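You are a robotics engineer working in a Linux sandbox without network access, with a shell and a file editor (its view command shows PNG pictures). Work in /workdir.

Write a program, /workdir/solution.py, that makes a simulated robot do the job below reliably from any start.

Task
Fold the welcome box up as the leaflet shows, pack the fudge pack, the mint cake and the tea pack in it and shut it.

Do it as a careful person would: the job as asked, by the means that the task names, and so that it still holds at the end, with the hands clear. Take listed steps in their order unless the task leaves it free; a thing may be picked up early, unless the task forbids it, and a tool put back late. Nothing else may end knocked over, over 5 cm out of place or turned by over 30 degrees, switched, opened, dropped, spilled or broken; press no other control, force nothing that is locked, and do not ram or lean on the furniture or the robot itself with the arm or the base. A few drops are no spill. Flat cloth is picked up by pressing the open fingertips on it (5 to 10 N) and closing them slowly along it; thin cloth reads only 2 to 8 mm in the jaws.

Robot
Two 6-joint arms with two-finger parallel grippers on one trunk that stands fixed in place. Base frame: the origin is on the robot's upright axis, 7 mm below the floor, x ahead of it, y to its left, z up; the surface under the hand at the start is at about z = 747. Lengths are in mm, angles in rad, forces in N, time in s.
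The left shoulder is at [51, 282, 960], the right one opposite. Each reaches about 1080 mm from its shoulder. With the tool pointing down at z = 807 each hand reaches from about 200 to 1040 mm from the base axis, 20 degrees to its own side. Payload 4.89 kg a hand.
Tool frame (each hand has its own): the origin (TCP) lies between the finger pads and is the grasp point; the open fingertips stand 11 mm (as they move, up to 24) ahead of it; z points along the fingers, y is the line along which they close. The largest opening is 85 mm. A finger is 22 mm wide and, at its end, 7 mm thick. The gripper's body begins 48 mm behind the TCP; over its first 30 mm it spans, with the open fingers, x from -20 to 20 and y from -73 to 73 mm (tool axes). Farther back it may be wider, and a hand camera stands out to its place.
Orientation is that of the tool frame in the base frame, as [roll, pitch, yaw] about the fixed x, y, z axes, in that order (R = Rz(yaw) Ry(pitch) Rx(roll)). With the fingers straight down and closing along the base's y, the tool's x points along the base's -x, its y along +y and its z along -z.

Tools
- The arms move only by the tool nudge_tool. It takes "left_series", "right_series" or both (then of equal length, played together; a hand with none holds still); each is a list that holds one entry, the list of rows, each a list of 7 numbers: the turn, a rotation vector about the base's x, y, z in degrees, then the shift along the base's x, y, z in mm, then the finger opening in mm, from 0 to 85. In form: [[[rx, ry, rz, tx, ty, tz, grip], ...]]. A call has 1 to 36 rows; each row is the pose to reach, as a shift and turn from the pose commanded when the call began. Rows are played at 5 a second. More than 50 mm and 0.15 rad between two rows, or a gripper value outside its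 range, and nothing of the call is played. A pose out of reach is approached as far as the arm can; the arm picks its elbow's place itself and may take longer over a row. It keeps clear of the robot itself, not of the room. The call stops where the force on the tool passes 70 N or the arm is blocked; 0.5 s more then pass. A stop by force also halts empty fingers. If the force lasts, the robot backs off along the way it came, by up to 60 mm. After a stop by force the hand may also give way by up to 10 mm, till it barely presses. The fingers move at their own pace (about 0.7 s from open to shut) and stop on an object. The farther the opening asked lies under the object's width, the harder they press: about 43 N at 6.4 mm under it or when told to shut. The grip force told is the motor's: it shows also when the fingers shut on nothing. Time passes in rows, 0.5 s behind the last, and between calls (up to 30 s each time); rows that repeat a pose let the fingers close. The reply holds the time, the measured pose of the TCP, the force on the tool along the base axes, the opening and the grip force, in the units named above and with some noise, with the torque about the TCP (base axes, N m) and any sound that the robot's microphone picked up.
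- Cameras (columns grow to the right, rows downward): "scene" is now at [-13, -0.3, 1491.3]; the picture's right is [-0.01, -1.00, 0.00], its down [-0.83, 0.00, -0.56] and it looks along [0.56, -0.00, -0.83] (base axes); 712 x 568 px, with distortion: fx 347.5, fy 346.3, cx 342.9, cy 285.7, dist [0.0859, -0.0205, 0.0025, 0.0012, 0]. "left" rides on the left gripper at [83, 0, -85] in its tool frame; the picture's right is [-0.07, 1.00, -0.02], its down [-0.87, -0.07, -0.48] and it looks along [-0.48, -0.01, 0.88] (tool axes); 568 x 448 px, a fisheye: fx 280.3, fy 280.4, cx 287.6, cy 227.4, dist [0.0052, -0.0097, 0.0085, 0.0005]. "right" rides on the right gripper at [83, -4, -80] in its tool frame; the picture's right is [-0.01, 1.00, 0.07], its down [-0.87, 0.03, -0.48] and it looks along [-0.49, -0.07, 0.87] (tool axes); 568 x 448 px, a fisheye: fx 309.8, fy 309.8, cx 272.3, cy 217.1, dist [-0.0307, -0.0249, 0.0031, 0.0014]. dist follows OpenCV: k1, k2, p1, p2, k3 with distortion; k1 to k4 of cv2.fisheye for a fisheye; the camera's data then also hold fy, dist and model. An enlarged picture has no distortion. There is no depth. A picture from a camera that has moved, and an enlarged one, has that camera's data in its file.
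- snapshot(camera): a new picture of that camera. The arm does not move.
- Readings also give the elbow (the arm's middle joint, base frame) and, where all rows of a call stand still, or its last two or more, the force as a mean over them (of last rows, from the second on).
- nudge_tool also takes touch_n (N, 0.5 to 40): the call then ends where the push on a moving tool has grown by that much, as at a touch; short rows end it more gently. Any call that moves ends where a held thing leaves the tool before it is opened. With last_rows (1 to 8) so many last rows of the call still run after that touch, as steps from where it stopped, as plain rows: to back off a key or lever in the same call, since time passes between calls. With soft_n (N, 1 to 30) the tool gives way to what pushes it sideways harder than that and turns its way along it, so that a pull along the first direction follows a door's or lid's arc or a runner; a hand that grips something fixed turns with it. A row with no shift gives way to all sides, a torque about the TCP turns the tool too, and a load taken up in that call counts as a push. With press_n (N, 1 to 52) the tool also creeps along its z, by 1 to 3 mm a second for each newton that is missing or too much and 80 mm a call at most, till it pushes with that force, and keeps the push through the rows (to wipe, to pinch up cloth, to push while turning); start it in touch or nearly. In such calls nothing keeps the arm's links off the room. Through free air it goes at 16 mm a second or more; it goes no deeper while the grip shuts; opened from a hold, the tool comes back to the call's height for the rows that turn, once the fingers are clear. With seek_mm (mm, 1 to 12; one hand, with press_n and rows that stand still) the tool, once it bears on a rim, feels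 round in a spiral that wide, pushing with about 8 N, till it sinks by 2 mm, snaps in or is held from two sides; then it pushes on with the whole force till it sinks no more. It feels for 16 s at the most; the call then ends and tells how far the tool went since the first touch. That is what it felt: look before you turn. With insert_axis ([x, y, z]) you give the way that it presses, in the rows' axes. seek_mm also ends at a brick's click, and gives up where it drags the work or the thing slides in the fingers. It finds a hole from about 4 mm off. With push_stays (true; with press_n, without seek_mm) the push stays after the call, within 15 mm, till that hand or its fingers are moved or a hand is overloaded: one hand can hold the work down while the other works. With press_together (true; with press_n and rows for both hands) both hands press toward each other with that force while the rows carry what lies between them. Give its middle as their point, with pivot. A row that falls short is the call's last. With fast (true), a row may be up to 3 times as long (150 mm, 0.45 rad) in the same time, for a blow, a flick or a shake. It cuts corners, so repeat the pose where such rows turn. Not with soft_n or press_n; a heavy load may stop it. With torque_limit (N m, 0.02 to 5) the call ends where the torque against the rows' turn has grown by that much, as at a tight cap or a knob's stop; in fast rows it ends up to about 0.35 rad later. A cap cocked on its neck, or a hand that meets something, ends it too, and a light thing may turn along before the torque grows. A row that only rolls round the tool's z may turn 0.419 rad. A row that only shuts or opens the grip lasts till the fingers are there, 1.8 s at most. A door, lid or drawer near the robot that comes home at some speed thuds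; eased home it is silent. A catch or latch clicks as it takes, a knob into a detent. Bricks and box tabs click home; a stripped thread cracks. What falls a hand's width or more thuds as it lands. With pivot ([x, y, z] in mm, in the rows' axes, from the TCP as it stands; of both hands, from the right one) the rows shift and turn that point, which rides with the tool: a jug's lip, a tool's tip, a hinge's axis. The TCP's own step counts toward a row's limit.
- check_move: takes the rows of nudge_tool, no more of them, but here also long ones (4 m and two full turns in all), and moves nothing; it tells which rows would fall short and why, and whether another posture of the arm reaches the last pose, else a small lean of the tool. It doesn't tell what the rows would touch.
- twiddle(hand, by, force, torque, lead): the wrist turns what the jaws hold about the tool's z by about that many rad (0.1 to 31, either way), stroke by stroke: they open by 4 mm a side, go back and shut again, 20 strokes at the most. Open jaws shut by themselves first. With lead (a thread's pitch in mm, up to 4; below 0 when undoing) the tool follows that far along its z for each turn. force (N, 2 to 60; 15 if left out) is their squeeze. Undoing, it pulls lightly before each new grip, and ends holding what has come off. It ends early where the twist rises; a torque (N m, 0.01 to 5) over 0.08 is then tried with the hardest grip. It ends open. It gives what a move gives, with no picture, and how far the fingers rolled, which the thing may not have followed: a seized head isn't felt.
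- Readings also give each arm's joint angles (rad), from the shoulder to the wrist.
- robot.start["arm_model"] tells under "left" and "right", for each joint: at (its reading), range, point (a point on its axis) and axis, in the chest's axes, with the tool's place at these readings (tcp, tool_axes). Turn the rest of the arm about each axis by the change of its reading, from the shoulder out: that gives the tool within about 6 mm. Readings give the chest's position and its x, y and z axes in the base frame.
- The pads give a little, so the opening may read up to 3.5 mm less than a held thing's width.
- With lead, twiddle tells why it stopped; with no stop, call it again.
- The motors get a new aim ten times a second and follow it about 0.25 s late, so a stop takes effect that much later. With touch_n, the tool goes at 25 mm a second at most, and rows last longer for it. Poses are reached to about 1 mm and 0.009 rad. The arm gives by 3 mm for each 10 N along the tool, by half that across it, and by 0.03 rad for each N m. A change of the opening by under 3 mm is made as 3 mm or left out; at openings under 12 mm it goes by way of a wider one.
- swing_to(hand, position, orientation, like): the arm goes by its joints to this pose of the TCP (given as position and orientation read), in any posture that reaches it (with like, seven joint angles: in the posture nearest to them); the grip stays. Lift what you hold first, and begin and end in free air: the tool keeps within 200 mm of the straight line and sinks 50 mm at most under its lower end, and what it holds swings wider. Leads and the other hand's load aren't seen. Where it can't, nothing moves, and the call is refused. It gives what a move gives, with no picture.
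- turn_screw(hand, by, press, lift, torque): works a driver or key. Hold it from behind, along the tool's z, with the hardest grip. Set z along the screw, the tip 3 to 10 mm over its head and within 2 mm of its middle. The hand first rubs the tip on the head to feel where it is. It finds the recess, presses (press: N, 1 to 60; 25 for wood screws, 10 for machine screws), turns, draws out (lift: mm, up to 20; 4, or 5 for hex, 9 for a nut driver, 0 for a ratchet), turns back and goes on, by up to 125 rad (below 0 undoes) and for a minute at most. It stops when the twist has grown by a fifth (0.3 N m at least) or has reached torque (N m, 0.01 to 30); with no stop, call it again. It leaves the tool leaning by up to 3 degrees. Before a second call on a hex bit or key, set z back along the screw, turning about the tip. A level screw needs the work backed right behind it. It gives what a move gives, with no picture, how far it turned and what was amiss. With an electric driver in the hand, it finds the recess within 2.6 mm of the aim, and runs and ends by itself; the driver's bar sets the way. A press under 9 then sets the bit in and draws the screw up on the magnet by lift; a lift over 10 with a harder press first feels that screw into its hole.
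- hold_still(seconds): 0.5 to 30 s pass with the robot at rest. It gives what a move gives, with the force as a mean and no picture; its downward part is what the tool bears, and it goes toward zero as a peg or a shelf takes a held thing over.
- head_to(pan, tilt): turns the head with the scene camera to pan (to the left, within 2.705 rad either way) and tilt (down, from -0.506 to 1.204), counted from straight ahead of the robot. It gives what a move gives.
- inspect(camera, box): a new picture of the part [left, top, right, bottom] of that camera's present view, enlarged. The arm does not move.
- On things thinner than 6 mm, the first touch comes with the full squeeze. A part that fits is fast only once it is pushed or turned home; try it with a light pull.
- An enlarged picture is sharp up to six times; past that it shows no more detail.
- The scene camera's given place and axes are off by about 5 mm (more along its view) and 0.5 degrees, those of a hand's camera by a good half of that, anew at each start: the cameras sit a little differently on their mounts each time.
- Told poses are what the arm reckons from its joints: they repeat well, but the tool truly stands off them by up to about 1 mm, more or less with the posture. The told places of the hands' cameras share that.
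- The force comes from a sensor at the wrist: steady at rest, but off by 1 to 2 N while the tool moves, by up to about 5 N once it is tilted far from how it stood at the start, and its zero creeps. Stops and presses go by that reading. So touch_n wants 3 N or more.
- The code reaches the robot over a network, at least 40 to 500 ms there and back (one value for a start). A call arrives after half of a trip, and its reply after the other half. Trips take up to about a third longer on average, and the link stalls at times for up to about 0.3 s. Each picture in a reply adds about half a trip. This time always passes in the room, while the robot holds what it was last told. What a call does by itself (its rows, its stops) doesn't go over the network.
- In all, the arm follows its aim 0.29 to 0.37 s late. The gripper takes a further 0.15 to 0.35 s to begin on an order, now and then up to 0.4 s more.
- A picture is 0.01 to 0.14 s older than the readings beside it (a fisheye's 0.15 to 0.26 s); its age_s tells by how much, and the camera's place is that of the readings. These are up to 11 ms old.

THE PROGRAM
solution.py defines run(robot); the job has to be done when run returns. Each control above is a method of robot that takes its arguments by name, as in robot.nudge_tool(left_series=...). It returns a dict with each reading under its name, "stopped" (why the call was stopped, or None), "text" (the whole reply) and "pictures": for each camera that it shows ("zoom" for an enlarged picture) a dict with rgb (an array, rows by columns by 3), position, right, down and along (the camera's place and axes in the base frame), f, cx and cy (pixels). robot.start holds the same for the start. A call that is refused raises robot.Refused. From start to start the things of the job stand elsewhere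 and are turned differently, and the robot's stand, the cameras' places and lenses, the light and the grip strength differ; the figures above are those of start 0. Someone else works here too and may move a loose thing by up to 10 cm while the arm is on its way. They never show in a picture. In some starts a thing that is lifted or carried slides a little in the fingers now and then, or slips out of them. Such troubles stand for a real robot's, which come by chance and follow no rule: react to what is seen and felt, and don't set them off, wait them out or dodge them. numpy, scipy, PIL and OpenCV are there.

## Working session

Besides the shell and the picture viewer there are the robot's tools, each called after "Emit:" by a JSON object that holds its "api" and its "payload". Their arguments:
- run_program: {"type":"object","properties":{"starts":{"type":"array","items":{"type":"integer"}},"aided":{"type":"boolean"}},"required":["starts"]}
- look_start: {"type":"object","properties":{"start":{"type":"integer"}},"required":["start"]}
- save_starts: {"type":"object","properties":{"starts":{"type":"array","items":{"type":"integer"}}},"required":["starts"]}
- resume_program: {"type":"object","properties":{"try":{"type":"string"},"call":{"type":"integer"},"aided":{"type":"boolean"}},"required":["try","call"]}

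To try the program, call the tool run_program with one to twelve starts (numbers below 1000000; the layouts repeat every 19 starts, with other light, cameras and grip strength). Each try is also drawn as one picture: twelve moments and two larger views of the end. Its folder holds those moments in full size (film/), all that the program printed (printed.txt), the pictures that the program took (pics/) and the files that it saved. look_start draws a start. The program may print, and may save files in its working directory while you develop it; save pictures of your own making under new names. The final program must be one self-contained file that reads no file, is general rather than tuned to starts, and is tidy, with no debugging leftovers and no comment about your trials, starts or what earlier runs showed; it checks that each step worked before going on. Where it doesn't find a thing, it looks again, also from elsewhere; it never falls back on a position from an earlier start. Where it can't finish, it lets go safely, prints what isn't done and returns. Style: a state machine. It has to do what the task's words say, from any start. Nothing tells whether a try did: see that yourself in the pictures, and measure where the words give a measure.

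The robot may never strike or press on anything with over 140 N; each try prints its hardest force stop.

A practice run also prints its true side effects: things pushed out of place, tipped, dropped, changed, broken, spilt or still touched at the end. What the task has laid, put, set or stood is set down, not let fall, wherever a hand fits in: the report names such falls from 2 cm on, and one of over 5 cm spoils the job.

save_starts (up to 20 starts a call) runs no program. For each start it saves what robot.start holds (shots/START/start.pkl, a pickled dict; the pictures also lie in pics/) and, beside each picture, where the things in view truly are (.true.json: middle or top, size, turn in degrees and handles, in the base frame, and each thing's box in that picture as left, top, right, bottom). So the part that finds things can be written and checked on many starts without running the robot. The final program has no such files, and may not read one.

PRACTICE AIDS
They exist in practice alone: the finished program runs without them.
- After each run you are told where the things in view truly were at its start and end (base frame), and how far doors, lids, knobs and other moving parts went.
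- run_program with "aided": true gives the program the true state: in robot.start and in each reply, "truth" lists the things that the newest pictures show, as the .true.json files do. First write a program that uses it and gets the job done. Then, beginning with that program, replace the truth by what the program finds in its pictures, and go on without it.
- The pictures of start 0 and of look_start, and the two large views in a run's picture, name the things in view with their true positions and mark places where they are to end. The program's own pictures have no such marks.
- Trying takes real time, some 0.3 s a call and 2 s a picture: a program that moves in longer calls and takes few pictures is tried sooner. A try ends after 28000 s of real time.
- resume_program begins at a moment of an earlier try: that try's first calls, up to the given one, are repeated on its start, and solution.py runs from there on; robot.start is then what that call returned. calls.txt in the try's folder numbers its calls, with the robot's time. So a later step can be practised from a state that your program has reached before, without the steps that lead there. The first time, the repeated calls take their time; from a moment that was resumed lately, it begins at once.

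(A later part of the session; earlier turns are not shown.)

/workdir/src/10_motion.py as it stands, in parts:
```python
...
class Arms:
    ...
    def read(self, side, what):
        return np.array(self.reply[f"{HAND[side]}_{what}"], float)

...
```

```bash
cd /workdir && cat src/30_sight.py src/40_site.py
```

```text
# Tints are weighted sums of the logarithms of red, green and blue.
WHITENESS, CREAMINESS, GREENNESS = (-2.0, 2.0, 1.0), (-2.0, 3.0, 0.0), (-0.7, 1.0, -0.3)
BLUENESS, REDNESS = (-1.0, 0.0, 1.0), (1.0, -1.0, 0.0)


class View:
    """A picture and its camera; error shifts and turns the camera on its mount."""

    def __init__(self, picture, error=np.zeros(6), table=None):
        self.picture, self.table = picture, table
        self.log = np.log(cv2.GaussianBlur(np.asarray(picture["rgb"], np.float32), (0, 0), 0.8) + 10)
        self.light, self.white = self.log.mean(axis=2), self.log @ np.float32(WHITENESS)
        self.correct(error)

    def correct(self, error):
        told = np.array([self.picture[key] for key in ("right", "down", "along")], float).T
        self.eye = np.array(self.picture["position"], float) + told @ error[:3]
        self.axes = told @ turn(error[3:])

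    def pixels(self, points):
        seen = (np.asarray(points, float) - self.eye) @ self.axes
        x, y = np.moveaxis(seen[..., :2] / np.maximum(seen[..., 2:], 1.0), -1, 0)
        lens, r2 = self.picture.get("dist"), x * x + y * y + 1e-12
        if lens is not None and len(lens) == 4:
            angle = np.arctan(np.sqrt(r2))
            scale = angle * np.polyval([*lens[::-1], 1], angle ** 2) / np.sqrt(r2)
            x, y = x * scale, y * scale
        elif lens is not None:
            k1, k2, p1, p2, k3 = lens
            scale = np.polyval([k3, k2, k1, 1], np.minimum(r2, 2.5))
            x, y = x * scale + 2 * p1 * x * y + p2 * (r2 + 2 * x * x), y * scale + p1 * (r2 + 2 * y * y) + 2 * p2 * x * y
        picture = self.picture
        return np.stack([x * picture["f"] + picture["cx"], y * picture.get("fy", picture["f"]) + picture["cy"]], -1)

    def from_above(self, grid, height):
        """The log colours over a grid at this height; nan where the picture ends."""
        return sample(self.log, self.pixels(grid.points(height)), np.nan)

    def silhouette(self, box):
        mask = np.zeros(self.white.shape, np.uint8)
        outlines = list(box.outlines().values())
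        corners = np.rint(self.pixels(np.concatenate(outlines)) * 16).astype(np.int32)
        for outline in np.split(corners, np.cumsum([len(outline) for outline in outlines[:-1]])):
            cv2.fillPoly(mask, [outline], 1, shift=4)
        return mask

    def outline(self, box):
        """The box's edge points that lie on its silhouette: numbers, pixels, outward pixels per mm."""
        edges = box.edges(self.eye)
        spots = self.pixels(edges[:, 0])
        outward, along = np.moveaxis(self.pixels(edges[:, :1] + edges[:, 1:]) - spots[:, None], 1, 0)
        normals = along[:, ::-1] * (1, -1) / (np.linalg.norm(along, axis=1, keepdims=True) + 1e-9)
        scale = self.picture["f"] / np.linalg.norm(edges[:, 0] - self.eye, axis=1)
        facing = np.sum(normals * outward, axis=1) / scale
        normals *= (np.sign(facing) * scale)[:, None]
        beyond = sample(self.silhouette(box), spots[:, None] + normals[:, None] * vec(3.5, 7, 11)[:, None])
        framed = np.all((spots > 8) & (spots < np.array(self.white.shape[::-1]) - 8), axis=1)
        if self.table:
            framed &= self.table.is_bare_behind(edges[:, 0], self.eye)
        numbers = np.flatnonzero((beyond.max(axis=1) == 0) & (np.abs(facing) > 0.15) & framed)
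        return numbers, spots[numbers], normals[numbers]

    def contrast(self, spots, offsets):
        """1 where it is clearly whiter inside an edge than outside it, 0 where it is not."""
        return np.clip((sample(self.white, spots - offsets) - sample(self.white, spots + offsets)) / 0.45, 0, 1)

    def agreement(self, box, tolerance=3.0):
        """The share of the box's outline that the picture shows within this many mm."""
        numbers, spots, normals = self.outline(box)
        return float(self.contrast(spots, normals * tolerance).mean()) if len(numbers) > 30 else 0.0

    def search(self, box, reach, swing, step):
        """The best place for the box within this shift and this turn."""
        shifts = np.array([(x, y, 0) for x in steps(-reach, reach, step) for y in steps(-reach, reach, step)])
        best = (-1.0, box)
        for turned in steps(-swing, swing, step / 3):
            trial = box.moved(0, 0, turned)
            numbers, _, normals = self.outline(trial)
            spots = self.pixels(trial.edges(self.eye)[numbers[::2], 0] + shifts[:, None])
            scores = self.contrast(spots, normals[::2] * step).mean(axis=1)
            if scores.max() > best[0]:
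                best = (scores.max(), trial.moved(*shifts[scores.argmax(), :2], 0))
        return best[1]

    def edges_near(self, box, reach):
        """The pictured edges near the box's outline: numbers, pixels, outward mm per pixel."""
        numbers, spots, normals = self.outline(box)
        scale = np.linalg.norm(normals, axis=1, keepdims=True)
        offsets = np.linspace(-1, 1, 41) * np.maximum(reach * scale, 2.5)
        places = spots[:, None] + (normals / scale)[:, None] * offsets[..., None]
        pixel = (normals / scale)[:, None] * 1.2
        fall = sample(self.white, places - pixel) - sample(self.white, places + pixel)
        best = (fall * (1 - 0.3 * np.linspace(-1, 1, 41) ** 4)).argmax(axis=1)
        rows = np.flatnonzero((fall.max(axis=1) > 0.18) & (best > 0) & (best < 40))
        return numbers[rows], places[rows, best[rows]], (normals / scale ** 2)[rows]

    def cut_edge(self, box, name):
        """The fold at which a standing panel's brown top edge shows against the white card."""
        def darkness(angle):
            axes, origin = box.folded({name: angle}).placements()[name]
            spots = self.pixels(top @ axes[:, :2].T + origin)
            across = np.gradient(spots, axis=0)[:, ::-1] * (1, -1)
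            across *= 3.6 * self.picture["f"] / np.linalg.norm(origin - self.eye) / np.linalg.norm(across, axis=1, keepdims=True)
            left, middle, right = (sample(blue, spots + across * k) for k in (-1, 0, 1))
            return np.clip(np.minimum(left, right) - middle, -0.05, 0.4).mean()

        points, outward = BORDERS[name]
        top = points[outward[:, 1] * np.sign(points[:, 1]) > 0.8]
        blue, angles = self.log @ np.float32(BLUENESS), steps(55, 125, 1)
        scores = np.array([darkness(angle) for angle in angles])
        near = (scores > 0.8 * scores.max()) & (np.abs(angles - angles[scores.argmax()]) < 6)
        return float(angles[near].mean()) if scores.max() > 0.06 else None

    def logo_fold(self, box):
        """How far the lid is down, from where its green logo shows; 0 if it does not show."""
        def greenness(angle):
            axes, origin = box.folded({"lid": angle}).placements()["lid"]
            logo, beside = sample(green, self.pixels(spots @ axes[:, :2].T + origin))
            return logo.mean() - beside.mean()

        spots = np.array([[(u + by, HALF_V + WALL + v) for u in range(-12, 13, 4) for v in range(22, 53, 3)] for by in (0, 62)])
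        green, angles = self.log @ np.float32(GREENNESS), steps(30, 100, 1)
        scores = np.array([greenness(angle) for angle in angles])
        return float(angles[scores.argmax()]) if scores.max() > 0.12 else 0.0

    def misses(self, box, found):
        numbers, places, normals = found
        return np.sum((self.pixels(box.edges(self.eye)[numbers, 0]) - places) * normals, axis=1)

    def fit(self, box, creases=()):
        """Refines the box's place and the folds of these creases."""
        def changed(x):
            return box.moved(*x[:3]).folded({name: box.folds[name] + by for name, by in zip(creases, x[3:])})

        change = np.zeros(3 + len(creases))
        for reach in (9, 6, 3.5, 2.5):
            found = self.edges_near(changed(change), reach)
            change = solve(lambda x: np.append(tamed(self.misses(changed(x), found), reach / 3), x[3:] / 8), change)
        return changed(change)


def sample(image, pixels, outside=0.0):
    pixels = np.asarray(pixels, np.float32)
    rows = pixels.reshape(-1, pixels.shape[-2], 2)
    values = cv2.remap(image, rows, None, cv2.INTER_LINEAR, borderValue=[outside] * 3)
    return values.reshape(pixels.shape[:-1] + image.shape[2:])


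def tamed(misses, scale):
    """Residuals in which outliers count for little."""
    return np.sign(misses) * scale * np.sqrt(np.log1p((misses / scale) ** 2))


def solve(residuals, guess):
    def jacobian(x):
        here = residuals(x)
        return np.stack([(residuals(x + nudge) - here) / 0.01 for nudge in np.eye(len(x)) * 0.01], 1)

    return optimize.least_squares(residuals, guess, jacobian, ftol=1e-4, max_nfev=12).x


class Grid:
    """Square cells on a level plane; rows run along x and columns along y."""

    def __init__(self, low, high, cell):
        self.low, self.cell = np.array(low, float), cell
        self.shape = tuple(int(size) for size in (np.array(high) - self.low) / cell)

    def points(self, height):
        return np.dstack([np.moveaxis(np.indices(self.shape), 0, -1) * self.cell + self.low, np.full(self.shape, height)])

    def pixels(self, points):
        return ((np.asarray(points)[..., :2] - self.low) / self.cell)[..., ::-1]

    def morph(self, image, operation, across):
        size = 2 * int(across / self.cell / 2) + 1
        return cv2.morphologyEx(image.astype(np.float32), operation, cv2.getStructuringElement(cv2.MORPH_ELLIPSE, (size, size)))

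    def shifted(self, image, offset):
        return cv2.warpAffine(image, np.column_stack([np.eye(2), offset[::-1] / self.cell]), self.shape[::-1])

    def smeared(self, image, stroke):
        """The mean over a straight stroke through each cell."""
        half = int(np.linalg.norm(stroke) / self.cell / 2) + 2
        ends = [tuple(int(16 * (half + x)) for x in stroke[::-1] * share / self.cell) for share in (-0.5, 0.5)]
        kernel = cv2.line(np.zeros((2 * half + 1,) * 2, np.uint8), *ends, 255, 1, cv2.LINE_AA, 4)
        return cv2.filter2D(image, -1, np.float32(kernel / kernel.sum()))

    def covered(self, outlines):
        mask = np.zeros(self.shape, np.uint8)
        for outline in outlines:
            cv2.fillPoly(mask, [np.rint(self.pixels(outline)).astype(np.int32)], 1)
        return mask > 0

    def depth(self, mask):
        """How far each cell lies inside the mask; negative outside it."""
        return (self.cell * (ndimage.distance_transform_edt(mask) - ndimage.distance_transform_edt(~mask))).astype(np.float32)


TABLE_GRID = Grid((130, -760), (1350, 760), 4.0)


class Table:
    """The table top as seen round the flat blank: where it ends and what stands on it."""

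    def __init__(self, view, box, packs):
        grid = TABLE_GRID
        colours = cv2.GaussianBlur(view.from_above(grid, box.frame.origin[2]), (3, 3), 2)
        from_blank = -grid.depth(grid.covered(box.outlines().values()))
        colours -= np.nanmedian(colours[(from_blank > 20) & (from_blank < 120)], axis=0)
        light = colours.mean(axis=2)
        hues = colours - light[..., None]
        oddness = np.linalg.norm(hues, axis=2) / np.linalg.norm(np.nanmedian(hues[from_blank < -10], axis=0))
        loose = (from_blank < 12) | (grid.depth(grid.covered([pack.outline() for pack in packs])) > -35)
        even = grid.morph(light, cv2.MORPH_GRADIENT, 8) < 0.16
        patches, count = ndimage.label(grid.morph(even & (oddness < 0.7) & (light > -1.1) & ~loose, cv2.MORPH_OPEN, 44))
        wooden = [number for number in range(1, count + 1)
                  if np.median(oddness[patches == number]) < 0.3 and np.median(light[patches == number]) > -0.55]
        hull = cv2.convexHull(cv2.findNonZero(np.uint8(np.isin(patches, wooden))))
        self.insets = grid.depth(cv2.fillConvexPoly(np.zeros(grid.shape, np.uint8), hull, 1) > 0) + 8
        standing = grid.morph((oddness > 0.6 - 0.5 * np.minimum(light, 0)) & ~loose, cv2.MORPH_OPEN, 16) > 0
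        ahead = grid.points(0)[..., 0]
        standing = (standing & (self.insets > 45)) | (ahead > 1300)
        self.height, self.clearances = box.frame.origin[2], -grid.depth(standing)
        self.bareness = -grid.depth(np.maximum.accumulate(standing & (ahead > box.frame.origin[0] + 200), axis=0))

    def inset(self, points):
        """How far the points lie inside the table's edge."""
        return sample(self.insets, TABLE_GRID.pixels(points), -200.0)

    def clearance(self, points):
        """How far the points are from the things that stand on the table."""
        return sample(self.clearances, TABLE_GRID.pixels(points), 200.0)

    def is_free(self, points):
        return (self.inset(points) > 5) & (self.clearance(points) > 30)

    def is_bare_behind(self, points, eye):
        """False for points that the eye sees against the leaflet or another standing thing."""
        behind = eye + (points - eye) * (eye[2] - self.height) / np.maximum(eye[2] - points[:, 2:], 1)
        return sample(self.bareness, TABLE_GRID.pixels(behind)) > 8


# name: (usual length, width and height; tint; least clarity of its outline)
PACKS = {
    "fudge pack": ((100, 47.5, 22), CREAMINESS, 0.48),
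    "mint cake": ((100, 45, 16), BLUENESS, 0.44),
    "tea pack": ((70, 52, 23), REDNESS, 0.28),
}
MIDDLE_PACK = "tea pack"
PRINT_GRID = Grid((-32, -48), (32, 48), 1.0)


class Pack:
    """A pack that lies with its length along the v axis of its frame; top is its print, once seen from close by."""

    def __init__(self, name, frame, size, clarity):
        self.name, self.frame, self.clarity, self.top = name, frame, clarity, None
        self.length, self.width, self.height = size

    def surroundings(self, reach, cell):
        return Grid(self.frame.origin[:2] - reach, self.frame.origin[:2] + reach, cell)

    def outline(self):
        return self.frame.to_base([(u * self.width / 2, v * self.length / 2, 0) for u, v in ((-1, -1), (1, -1), (1, 1), (-1, 1))])


def oblongs(view, grid, ground, name, size, headings, scales):
    """Packs of about this size wherever the view shows four edges of a top, the clearest first."""
    *size, height = size
    down, across = np.nan_to_num(np.gradient(view.from_above(grid, ground + height), axis=(0, 1)))
    clarities, shapes = np.zeros(grid.shape, np.float32), np.zeros((*grid.shape, 2))
    for heading in headings:
        normals = np.float32([(cos(heading), sin(heading)), (sin(heading), -cos(heading))])
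        steep = [np.maximum.reduce(cv2.split(np.abs(x * down + y * across))) for x, y in normals]
        lines = [grid.smeared(steep[k] / (steep[k] + 2 * steep[1 - k] + 0.06), normals[1 - k] * 0.85 * size[1 - k]) for k in (0, 1)]
        for scale in scales:
            sides = [grid.shifted(lines[k], normals[k] * size[k] * scale * half) for k in (0, 1) for half in (-0.5, 0.5)]
            clarity = np.minimum.reduce(sides) / 3 + sum(sides) / 6
            shapes[clarity > clarities] = heading, scale
            clarities = np.maximum(clarity, clarities)
    peaks = (clarities == ndimage.maximum_filter(clarities, int(20 / grid.cell))) & (clarities > 0)
    found = [Pack(name, Frame(*middle, heading), (*vec(*size) * scale, height), clarity)
             for clarity, middle, (heading, scale) in zip(clarities[peaks], grid.points(ground)[peaks], shapes[peaks])]
    return sorted(found, key=lambda pack: -pack.clarity)


def name_by_colour(blueness, redness):
    return np.select([blueness > 0.28, redness > 0.42], ["mint cake", "tea pack"], "fudge pack")


def tint_match(view, pack):
    """By how much the top has more of the pack's tint than the wood round it; 0 if it has another pack's colour."""
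    weights, square = PACKS[pack.name][1], Grid((-1, -1), (1.13, 1.13), 0.125).points(pack.height)
    top, around = (sample(view.log, view.pixels(pack.frame.to_base(square * size))) for size in (
        (0.42 * pack.width, 0.45 * pack.length, 1), (pack.width / 2 + 24, pack.length / 2 + 24, 0.5)))
    if pack.name != name_by_colour(*(np.percentile(top @ tint, 75) for tint in (BLUENESS, REDNESS))):
        return 0.0
    return np.percentile(top @ weights, 70) - np.percentile(around[np.abs(square[..., :2]).max(axis=2) == 1] @ weights, 75)


def sightings(view, name, grid, box):
    """The matches for a pack on the table outside the box, the best first; flat or else on its narrow side."""
    ((length, width, height), _, least), card, merits = PACKS[name], view.silhouette(box), {}
    for size in ((length, width, height), (length, height, width)):
        for pack in oblongs(view, grid, box.frame.origin[2], name, size, range(-90, 90, 6), (0.94, 1.0, 1.06))[:150]:
            top = pack.frame.to_base([(0, 0, pack.height)])
            outside = not sample(card, view.pixels(top))[0] and (view.table is None or view.table.is_free(top)[0])
            if outside and pack.clarity > least and (tint := tint_match(view, pack)) > 0.2:
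                merits[pack] = pack.clarity + 0.3 * min(tint, 0.6)
        if merits:
            break
    ranked = sorted(merits, key=merits.get, reverse=True)
    return [pack for rank, pack in enumerate(ranked)
            if all(np.linalg.norm(pack.frame.origin - better.frame.origin) > 90 for better in ranked[:rank])]


def sharpened(view, pack):
    """The pack as a view from just over it shows it, to a millimetre."""
    pack = oblongs(view, pack.surroundings(75, 0.8), pack.frame.origin[2], pack.name, (pack.length, pack.width, pack.height),
                   pack.frame.heading + np.arange(-5, 6), steps(0.93, 1.07, 0.015))[0]
    pack.width, pack.top = top_width(view, pack), top_print(view, pack.frame, pack.height)
    return pack


def top_width(view, pack):
    """A pack's width between the outermost edges of its top, seen from over it."""
    grid, width = Grid((pack.width / 2 - 4, -0.4 * pack.length), (pack.width / 2 + 5, 0.4 * pack.length), 0.25), 0.0
    for side in HAND:
        spots = pack.frame.to_base(grid.points(pack.height) * (side, 1, 1))
        blue = sample(view.log, view.pixels(spots))[..., 2]
        fall = np.maximum(-np.median(ndimage.gaussian_filter1d(blue, 1.5, axis=0, order=1), axis=1), 0)
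        edges = np.flatnonzero((fall >= 0.35 * fall.max()) & (fall == ndimage.maximum_filter1d(fall, 5)))
        width += grid.low[0] + edges[-1] * grid.cell
    return width + (-0.3 if pack.name == "fudge pack" else 0.5)


def lettering(view, spots):
    """The fine detail that the view shows at these spots, without the light and shade."""
    light = sample(view.light, view.pixels(spots))
    return np.clip((cv2.GaussianBlur(light, (0, 0), 1) - cv2.GaussianBlur(light, (0, 0), 3)) / 0.15, -1, 1)


def top_print(view, frame, level):
    """The print on a pack's top that is at this frame, this high over the table."""
    return lettering(view, frame.to_base(PRINT_GRID.points(level)))


def print_shift(before, after):
    """How many mm a print has moved between two looks at it."""
    scores = cv2.matchTemplate(after, before[16:-16, 20:-20], cv2.TM_CCOEFF_NORMED)
    return np.linalg.norm(np.unravel_index(scores.argmax(), scores.shape) - vec(16, 20)) if scores.max() > 0.35 else np.inf


def find_packed(view, pack, box):
    """From which u to which u a pack lies in the open box, found by its print; None if it is not there."""
    grid, level, matches = Grid((-110, -110), (110, 110), 1.0), CARD + pack.height, []
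    spots, eye = grid.points(level), box.frame.from_base(view.eye)
    u, v, _ = np.moveaxis(spots + (eye - spots) * (RIM - level) / (eye[2] - level), -1, 0)
    colours = cv2.blur(sample(view.log, view.pixels(box.frame.to_base(spots))), (15, 15))
    likely = (np.abs(u) < 93) & (np.abs(v) < 57) & (name_by_colour(colours @ BLUENESS, colours @ REDNESS) == pack.name)
    seen = lettering(view, box.frame.to_base(spots)) * likely
    inside = np.all(np.abs(PRINT_GRID.points(0)[..., :2]) < vec(pack.width, pack.length) / 2 - 4, axis=2)
    letters = (pack.top - ndimage.uniform_filter1d(pack.top, 21, axis=1)) * inside
    for heading in range(-180, 180, 2):
        pattern = ndimage.rotate(letters, heading, order=1)
        scores = cv2.filter2D(seen, -1, pattern) / np.abs(pattern).sum()
        matches.append((scores.max(), spots[..., 0].flat[scores.argmax()], heading))
    score, middle, heading = max(matches)
    return middle + vec(-0.5, 0.5) * (pack.width * abs(cos(heading)) + pack.length * abs(sin(heading))) if score > 0.28 else None


class Eyes:
    """Takes pictures and keeps what is known: how the cameras sit, the table and the packs that a hand has held."""

    def __init__(self, robot):
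        self.robot = robot
        self.errors = {camera: np.zeros(6) for camera in ("scene", "left", "right")}
        self.wide, self.table, self.known = None, None, {}

    def snapshot(self, camera="scene"):
        view = View(self.robot.snapshot(camera=camera)["pictures"][camera], self.errors[camera], self.table)
        if camera == "scene":
            self.wide = view
        return view

    def close_up(self, boxes):
        return self.zoom(np.concatenate([outline for box in boxes for outline in box.outlines().values()]), 14)

    def zoom(self, points, margin):
        """An enlarged picture that holds all of these points."""
        spots = self.wide.pixels(points)
        size = np.array(self.wide.white.shape[::-1])
        half = size * min(((np.ptp(spots, axis=0) / 2 + margin) / size).max(), 0.5)
        middle = np.clip((spots.min(axis=0) + spots.max(axis=0)) / 2, half, size - half)
        reply = self.robot.inspect(camera="scene", box=[int(edge) for edge in (*middle - half, *middle + half)])
        return View(reply["pictures"]["zoom"], self.errors["scene"], self.table)

    def calibrate(self, views, blank):
        """Finds the blank's place and the cameras' errors that fit all (camera, view) pairs."""
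        spread = np.concatenate([np.repeat((6.0, 0.5) if camera == "scene" else (3.0, 0.3), 3) for camera in self.errors])

        def applied(x):
            self.errors = dict(zip(self.errors, (x[3:] * spread).reshape(-1, 6)))
            for camera, view in views:
                view.correct(self.errors[camera])
            return blank.moved(*x[:3])

        def residuals(x):
            box = applied(x)
            misses = np.concatenate([view.misses(box, edges) for (_, view), edges in zip(views, found)])
            return np.append(tamed(misses, reach / 3) / 2.5, x[3:])

        change = np.zeros(3 + len(spread))
        applied(change)
        found = [view.edges_near(view.fit(view.search(blank, 24, 3, 6)), 6) for _, view in views]
        for reach in (30, 5, 3, 2):
            change = solve(residuals, change)
            found = [view.edges_near(applied(change), min(reach, 5)) for _, view in views]
        return applied(change)


def from_shoulder(side, points):
    return np.linalg.norm(np.asarray(points)[..., :2] - (60, -side * 420), axis=-1)


def wrapped(degrees, period=360):
    return (degrees + period / 2) % period - period / 2


class Site:
    """Where on the table the box is folded, and which hand leads.

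    The long flat blank has to fit between the table's edge and what stands behind it.
    Once the lid is up, the box can go to where both hands reach all round it.
    """

    def __init__(self, table, blank, packs):
        self.table = table
        spots = np.array([(x, y, heading) for x in range(370, 720, 5) for y in range(-200, 201, 20) for heading in range(-18, 19, 3)], float)

        def effort(frame):
            way, turned = np.linalg.norm(spots[:, :2] - frame.origin[:2], axis=1), np.abs(wrapped(spots[:, 2] - frame.heading))
            return 0.01 * way + 0.02 * turned + 0.025 * np.abs(spots[:, 2])

        def crowding(*oblongs):
            count = 0
            for pack in packs:
                (x, y), heading = np.moveaxis(pack.outline()[:, :2] - spots[:, None, :2], -1, 0), spots[:, 2:]
                u, v = x * sin(heading) - y * cos(heading), x * cos(heading) + y * sin(heading)
                count += np.any([(np.abs(u) < half) & (v > -145) & (v < end) for half, end in oblongs], axis=(0, 2))
            return 0.8 * count

        def worth(room):
            return np.minimum(room, 0.2 * room)

        def best(scores):
            x, y, heading = spots[scores.argmax()]
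            return Frame(x, y, blank.origin[2], heading)

        erect = {side: worth(self.room_erect(spots, side)) for side in HAND}
        flat = {side: worth(self.room_flat(spots, side)) + 0.5 * np.maximum(erect[side], -1) - effort(blank) - crowding((250, 140), (165, 320))
                for side in HAND}
        self.lead = RIGHT if flat[RIGHT].max() > flat[LEFT].max() - 1 else LEFT
        self.flat = best(flat[self.lead])
        self.erect = best(erect[self.lead] - effort(self.flat) - crowding((275, 148), (205, 280)))
        swept = [outline for frame in self.track(blank, self.flat) for outline in Box(frame).outlines().values()]
        worked = self.erect.to_base([(-262, -135, 0), (262, -135, 0), (262, 135, 0), (-262, 135, 0)])
        hidden = self.erect.to_base([(-215, 135, 0), (215, 135, 0), (195, 270, 0), (130, 380, 0), (-130, 380, 0), (-195, 270, 0)])
        pried = self.flat.to_base([(self.lead * u, v, 0) for u, v in ((80, 220), (150, 220), (150, 285), (80, 285))])
        self.margins = -TABLE_GRID.depth(TABLE_GRID.covered([*swept, worked, hidden, pried]))

    @staticmethod
    def spread(spots, points):
        """Points of the box's frame in the base frame, for each of the spots [x, y, heading]."""
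        (u, v), (x, y, heading) = np.array(points, float).T, spots.T[..., None]
        return np.stack([x + u * sin(heading) + v * cos(heading), y - u * cos(heading) + v * sin(heading)], -1)

    def room_flat(self, spots, lead):
        def at(*points):
            return self.spread(spots, points)

        far_end = [(side * u, v) for side in HAND for u, v in ((25, 309), (75, 308), (87, 295), (146, 226), (236, 60))]
        return np.minimum(np.hstack([
            self.table.clearance(at(*far_end)) - 16,
            self.table.inset(at((0, -143), (-150, -105), (150, -105), (-270, -10), (270, -10))),
            0.3 * (830 - from_shoulder(lead, at((lead * 150, 225)))),
            0.3 * (from_shoulder(-lead, at((-lead * 255, -160))) - 265)]).min(axis=1), 10)

    def room_erect(self, spots, lead):
        def at(*points):
            return self.spread(spots, points)

        return np.minimum(0.3 * np.hstack([
            self.table.clearance(at(*[(u, v) for u in (-200, -100, 0, 100, 200) for v in (60, 150)])) - 25,
            self.table.inset(at((0, -100), (-270, -20), (270, -20))) - 20,
            830 - from_shoulder(lead, at((lead * 150, 225))),
            at((-88, -307), (88, -307))[..., 0] - 226,
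            *[from_shoulder(side, at((side * 361, -112), (side * 88, -307))) - (290, 330) for side in HAND]]).min(axis=1), 10)

    def track(self, start, goal):
        """Frames that take the flat blank to the goal, clear of what stands behind it."""
        way, turned, frames = goal.origin - start.origin, wrapped(goal.heading - start.heading), []
        for share in np.linspace(0, 1, int(max(np.linalg.norm(way) / 20, abs(turned) / 5)) + 2):
            blank = Box(Frame(*start.origin + way * share, start.heading + turned * share))
            rim = blank.edges(blank.frame.origin)[:, 0]
            clear = [back for back in range(0, 100, 3) if self.table.clearance(rim - (back, 0, 0)).min() > 12]
            frames.append(blank.moved(-clear[0] if clear and 0 < share < 1 else 0, 0, 0).frame)
        return frames

    def hand_for(self, pack):
        """The hand on the pack's side of the box; for a pack in line with the box, the nearer one."""
        u = self.erect.from_base(pack.frame.origin)[0]
        return RIGHT if (u if abs(u) > 150 else -pack.frame.origin[1]) > 0 else LEFT

    def is_in_the_way(self, pack):
        return sample(self.margins, TABLE_GRID.pixels([*pack.outline(), pack.frame.origin])).min() < 8

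    def place_aside(self, pack, side, others):
        """The nearest spot out of the way where this hand can pick the pack up again."""
        spots = TABLE_GRID.points(pack.frame.origin[2])
        reach = from_shoulder(side, spots)
        room = np.min([self.margins - 76, self.table.insets - 100, self.table.clearances - 130, reach - 380, 830 - reach,
                       spots[..., 0] - 340, 560 - np.abs(spots[..., 1]), side * self.erect.from_base(spots)[..., 0] - 250,
                       *[np.linalg.norm(spots - other.frame.origin, axis=2) - 125 for other in others]], axis=0)
        score = np.minimum(room, 0) - 0.05 * np.linalg.norm(spots - pack.frame.origin, axis=2)
        return spots.reshape(-1, 3)[score.argmax()]
```

```bash
cd /workdir && sed -n 262,300p src/50_folding.py; cp -r src bak/src_075; cat > dev/lint.py <<'E'
import ast,sys,re,collections
src=open(sys.argv[1]).read()
t=ast.parse(src)
words=collections.Counter(re.findall(r'[A-Za-z_]\w*',src))
for n in ast.walk(t):
    if isinstance(n,(ast.FunctionDef,ast.ClassDef)) and words[n.name]<2: print('unused def',n.name)
    if isinstance(n,ast.FunctionDef):
        loads={m.id for m in ast.walk(n) if isinstance(m,ast.Name) and isinstance(m.ctx,ast.Load)}
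        stores={m.id for m in ast.walk(n) if isinstance(m,ast.Name) and isinstance(m.ctx,ast.Store)}
        for a in n.args.args:
            if a.arg not in loads and a.arg!='self': print('unused arg',n.name,a.arg)
        for s in stores-loads:
            if s!='_': print('unused local',n.name,s)
    if isinstance(n,ast.Attribute) and isinstance(n.ctx,ast.Store) and words[n.attr]<2: print('unused attr',n.attr)
for n in t.body:
    if isinstance(n,ast.Assign):
        for m in ast.walk(n):
            if isinstance(m,ast.Name) and isinstance(m.ctx,ast.Store) and words[m.id]<2: print('unused const',m.id)
    if isinstance(n,(ast.Import,ast.ImportFrom)):
        for a in n.names:
            if words[(a.asname or a.name)]<2: print('unused import',a.name)
L=src.split('\n')
print('long',sum(len(l)>140 for l in L),'max',max(map(len,L)))
for i,l in enumerate(L):
    if len(l)>140: print(i+1,len(l))
    if l!=l.rstrip(): print('trail',i+1)
for m in re.finditer(r'\n{4,}',src): print('blank',src[:m.start()].count('\n'))
for m in re.finditer(r'[^\n]\n{1,2}(def|class) ',src): print('few blank',src[:m.start()].count('\n'))
E
cat src/*.py > /tmp/s.py; python3 dev/lint.py /tmp/s.py; cat dev/ed.py; cat dev/hooks.py | head -120
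```

```text
        arms.move(side, self.astride(side, 235, 70, 20, 40), self.astride(side, 190, 55, 48, 85), *[behind_wall(a) for a in steps(30, 95, 6)])
        arms.move(side, *[pinching(a) for a in (150, 160, 170, 180)], speed=30)
        for angles in (steps(185, 215, 5), steps(220, 245, 5)):
            arms.move(side, *[pinching(a) for a in angles])
            if arms.read(side, "finger_gap") > arms.aim[side][6] + 5:
                raise StepFailed("the inner wall is caught")
        arms.move(side, *[pinching(a) for a in steps(248, 260, 3)])
        pinched, eased = self.astride(side, 103, 10.5, 0, 6), self.astride(side, 101, 17.5, 0, 0)
        arms.move(side, *[pinching(a) for a in steps(263, 270, 3)], pinched, pinched)
        for _ in range(3):
            if arms.read(side, "finger_gap") > 11.5:
                arms.move(side, *[eased] * 4, *[pinched] * 3)
        arms.move(side, *[self.astride(side, 115, 12, 0, 30)] * 4)
        arms.move(side, self.astride(side, 115, 85, 0, 30))

    def seat_rim(self, side):
        above = self.box.pose(side * 99, 0, 80)
        self.arms.move(side, above, above)
        self.bear_down(side, 22)
        self.arms.wait(3)
        height = self.place(side)[2]
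        self.arms.move(side, above)
        return height

    def on_rim(self, side):
        return self.box.pose(side * 104, -10, 82, lean=side * 25, spin=side * 90)

    def beside_box(self, side):
        return self.box.pose(side * 225, -20, 130, lean=side * 25, spin=side * 90)

    def push_pack(self, side, start, end):
        """A finger slides a pack to this side's wall while the other hand steadies the box."""
        def finger(u, w):
            return self.box.pose(u, 2, w, pitch=12)

        arms = self.arms
        self.approach({side: [finger(side * 225, 130), finger(start, 100), finger(start, 60)],
                       -side: [self.beside_box(-side), *self.over(-side, self.on_rim(-side), 100)[1:]]})
long 14 max 156
730 141
752 143
873 145
974 145
1004 151
1070 141
1080 142
1143 144
1171 143
1210 143
1542 156
1639 151
1660 149
1663 143
class F:
    def __init__(s,p): s.p='/workdir/'+p; s.t=open(s.p).read()
    def rep(s,a,b):
        assert s.t.count(a)==1,(a,s.t.count(a)); s.t=s.t.replace(a,b); open(s.p,'w').write(s.t); return s
    def fn(s,name,new):
        "replace a def (method or function) by name"
        import re
        m=re.search(r'^( *)def %s\(.*?(?=^\1(?:def |class |@)|^(?:def|class) |\Z)'%name,s.t,re.S|re.M); assert m,name
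        old=m.group(0); tail=old[len(old.rstrip('\n')):]
        s.t=s.t[:m.start()]+(new.strip('\n')+tail if new else '')+s.t[m.end():]; open(s.p,'w').write(s.t); return s


# ---------------- dev hooks
import sys,json,pickle,time,base64,zlib
np.set_printoptions(precision=1,suppress=True,linewidth=200)
SH={'welcome box ':'','left ':'L','right ':'R',' wall':'','front':'F','back':'B',' ear':'e','lid wing':'wing','tuck ':''}
def short(n):
    n=n.replace('wall top','rim')
    for a,b in SH.items(): n=n.replace(a,b)
    return n
class Spy:
    def __init__(s,robot):
        s._r=robot; s.start=robot.start; s.Refused=robot.Refused; s.n=BASE; s.job=None; s.T={}; s.A={}; s.shown={}; s.take(robot.start); s.states={}; s.pics=[]; s.held=set(); s.state=''
    def keep(s):
        j=s.job; fr=lambda f:[*map(float,f.origin),float(f.heading)]
        s.states[s.n]=dict(aim={k:v.tolist() for k,v in j.arms.aim.items()},box=j.box and fr(j.box.frame),folds=j.box and {k:float(v) for k,v in j.box.folds.items()},errors={k:v.tolist() for k,v in j.eyes.errors.items()},state=s.state,known={k:s.store(p) for k,p in j.eyes.known.items()},carrying=j.arms.carrying,site=j.site and [j.site.lead,fr(j.site.flat),fr(j.site.erect)],A=dict(s.A),T={k:v for k,v in s.T.items() if 'now' not in v})
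    def store(s,p):
        s.states.setdefault('packs',{}).setdefault(str(id(p)),[[float(x) for x in(p.length,p.width,p.height)],base64.b64encode(np.int8(p.top*100).tobytes()).decode()]); s.held.add(p); return str(id(p))
    def take(s,r):
        out=[]
        if r.get('truth'): s.fresh=[short(o['name']) for o in r['truth']]
        for o in r.get('truth') or []:
            n=o['name']; s.T[n]=o
            if 'now' in o:
                n=short(n); s.A[n]=o['now']
                if abs(o['now']-s.shown.get(n,0))>1.5: s.shown[n]=o['now']; out.append(f"{n}={o['now']:.0f}")
            elif n in('welcome box',*PACKS):
                t=np.array([*o['centre'],o['yaw']+90*(n[0]=='w'),o['tilt']])
                if n in s.shown and np.abs(t-s.shown[n]).max()>2: out.append(n[0]+'@%d,%d,%d,%d,t%d'%tuple(t))
                if n not in s.shown or np.abs(t-s.shown[n]).max()>2: s.shown[n]=t
        return ' '.join(sorted(out))
    def __getattr__(s,name):
        f=getattr(s._r,name)
        def call(**kw):
            s.keep(); r=f(**kw); s.n+=1; fr=sys._getframe(1)
            while fr.f_back and not isinstance(fr.f_locals.get('self'),(Job,Folding,Packing)): fr=fr.f_back
            t=''; b=s.job.box and s.job.box.frame
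            if name in('nudge_tool','hold_still') and b is not None:
                old=s.job.arms.reply; s.job.arms.reply=r
                for side,h in HAND.items():
                    if h+'_series' in kw:
                        t+=' %s(%.0f,%.0f,%.1f) F(%.0f,%.0f,%.0f)'%(h[0],*b.from_base(s.job.arms.measured(side)[:3]),*(np.array(r[h+'_force'])@b.axes))+(' g%.1f/%.0f'%(r[h+'_finger_gap'],r[h+'_grip_force']) if r[h+'_finger_gap']>.5 and r[h+'_grip_force']>2 else '')
                s.job.arms.reply=old
            extra=[l[:170] for l in r['text'].split('\n') if not re.match(r'(clock|left_|right_|chest|head|taken|(left|right) joints|[\d.]+ times)',l) and 'as was asked' not in l and l]
            if not(name=='check_move' and 'every row' in r['text']): print(f"{s.n} {r.get('clock',0):.0f}s {fr.f_code.co_name}{'' if name=='nudge_tool' else ' '+name[:4]}{t}",s.take(r),*extra)
            if name in('snapshot','inspect'): s.pics.append((s.n,fr.f_code.co_name,kw['camera'] if name=='snapshot' else 'zoom',r['pictures']['zoom' if name=='inspect' else kw['camera']]))
            return r
        return call
def report(j,what):
    s=j.robot; t=s.T.get('welcome box'); b=j.box
    if not t: print('#',s.n,what,b.frame.origin,'%.1f'%b.frame.heading,'a%.2f'%j.view.agreement(b) if j.view else '',*['%s%.0f'%(short(k),v) for k,v in b.folds.items() if k in('front','back','lid','flap')]); return
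    e=b.frame.from_base(t['centre'])-(0,0,1.5)
    print('#',s.n,what,'err(%.1f,%.1f,%.1f) %.1f'%(*e,wrapped(t['yaw']+90-b.frame.heading)),'a%.2f'%j.view.agreement(b) if j.view else '',*['%s%.0f/%.0f'%(short(k),v,s.A.get(short(k),0)) for k,v in b.folds.items() if (k in('back','lid','flap') or 'outer' in k or 'inner' in k) and abs(v-s.A.get(short(k),0))>1.5])
def wrap(j):
    look,sf=j.look,j.standing_fold
    def l(*a,**k):
        t=time.process_time()
        try: look(*a,**k)
        except StepFailed:
            if not ORACLE: raise
            print('# LOOK FAILED')
        report(j,'%s %.1fs'%(j.robot.state,time.process_time()-t))
        if ORACLE:
            A=j.robot.A; t=j.robot.T.get('welcome box'); f=j.box.frame
            if np.abs(f.from_base(t['centre'])[:2]).max()>3: f=Frame(*t['centre'][:2],f.origin[2],wrapped(t['yaw']+90))
            j.box=Box(f,{n:A[short(n)] if short(n) in j.robot.fresh else v for n,v in j.box.folds.items()})
        return j.box.folds
    def s(name):
        r=sf(name); print('#   ',short(name),'%.0f/%.0f'%(r,j.robot.A.get(short(name),0))); return j.robot.A.get(short(name),r) if ORACLE else r
    j.look,j.standing_fold=l,s
    def fp(view,pack,box,g=find_packed):
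        r=g(view,pack,box); t=j.robot.T.get(pack.name)
        if r is not None: print('#   ',pack.name[0],r,t and box.frame.from_base(t['centre']))
        return r
    j.fill_box.__func__.__globals__['find_packed']=fp
    def lo(p,g=Packing.locate):
        off=g(p); k=p.pack; t=j.robot.T.get(k.name); print('#    seen %s %.0fx%.0f off %.1f'%(k.name[0],k.length,k.width,off),t and k.frame.from_base(t['centre'])); return off
    def of(p,frame,lift=0.,g=Packing.offset_from):
        off=g(p,frame,lift); t=j.robot.T.get(p.pack.name); print('#    print %.1f'%off,t and (frame.from_base(t['centre'])-(0,0,lift+t['size'][2]/2)),t and t['tilt']); return off
    Packing.locate,Packing.offset_from=lo,of
    for n in Job.STATES:
        def f(n=n,g=getattr(j,n)):
            j.robot.state=n
            if n==STOP: raise KeyboardInterrupt
            r=g()
            if n=='find_blank': report(j,n); print('#',*j.eyes.errors.values())
            if n=='choose_site': print('# site',j.site.lead,j.site.flat.origin,j.site.flat.heading,j.site.erect.origin,j.site.erect.heading); np.savez_compressed('site.npz',*[a.astype('int16') for a in(j.site.margins,j.site.table.insets,j.site.table.clearances,j.site.table.bareness)])
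            return r
        setattr(j,n,f)
STOP=None; ORACLE=False
def run(robot):
    try:
        spy=Spy(robot); job=Job(spy); spy.job=job; wrap(job)
        if STATE:
            job.arms.aim={int(k):np.array(v) for k,v in STATE['aim'].items()}; job.arms.carrying=STATE['carrying']; spy.A.update(STATE['A']); spy.shown.update(STATE['A']); spy.T=STATE['T']|spy.T
            job.box=Box(Frame(*STATE['box']),STATE['folds']); job.eyes.errors={k:np.array(v) for k,v in STATE['errors'].items()}
            for k,(size,top) in STATE.get('known',{}).items(): p=job.eyes.known[k]=Pack(k,None,size,1); p.top=np.frombuffer(base64.b64decode(top),'int8').reshape(64,96).astype('f')/100
            if STATE['site']:
                S=job.site=Site.__new__(Site); S.lead=STATE['site'][0]; S.flat,S.erect=[Frame(*f) for f in STATE['site'][1:]]; S.table=job.eyes.table=Table.__new__(Table); S.table.height=S.flat.origin[2]
                import io; S.margins,S.table.insets,S.table.clearances,S.table.bareness=[a.astype('float32') for a in np.load(io.BytesIO(base64.b64decode(MAPS))).values()]
            job.eyes.snapshot()
        main(job)
    except KeyboardInterrupt: pass
    except Exception:
        import traceback; print(traceback.format_exc())
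    spy.keep(); json.dump(spy.states,open('states.json','w')); pickle.dump([(n,w,c,{**p,'rgb':cv2.imencode('.png',np.asarray(p['rgb']))[1]}) for n,w,c,p in spy.pics],open('views.pkl','wb'))
    print(' '*3000)
```

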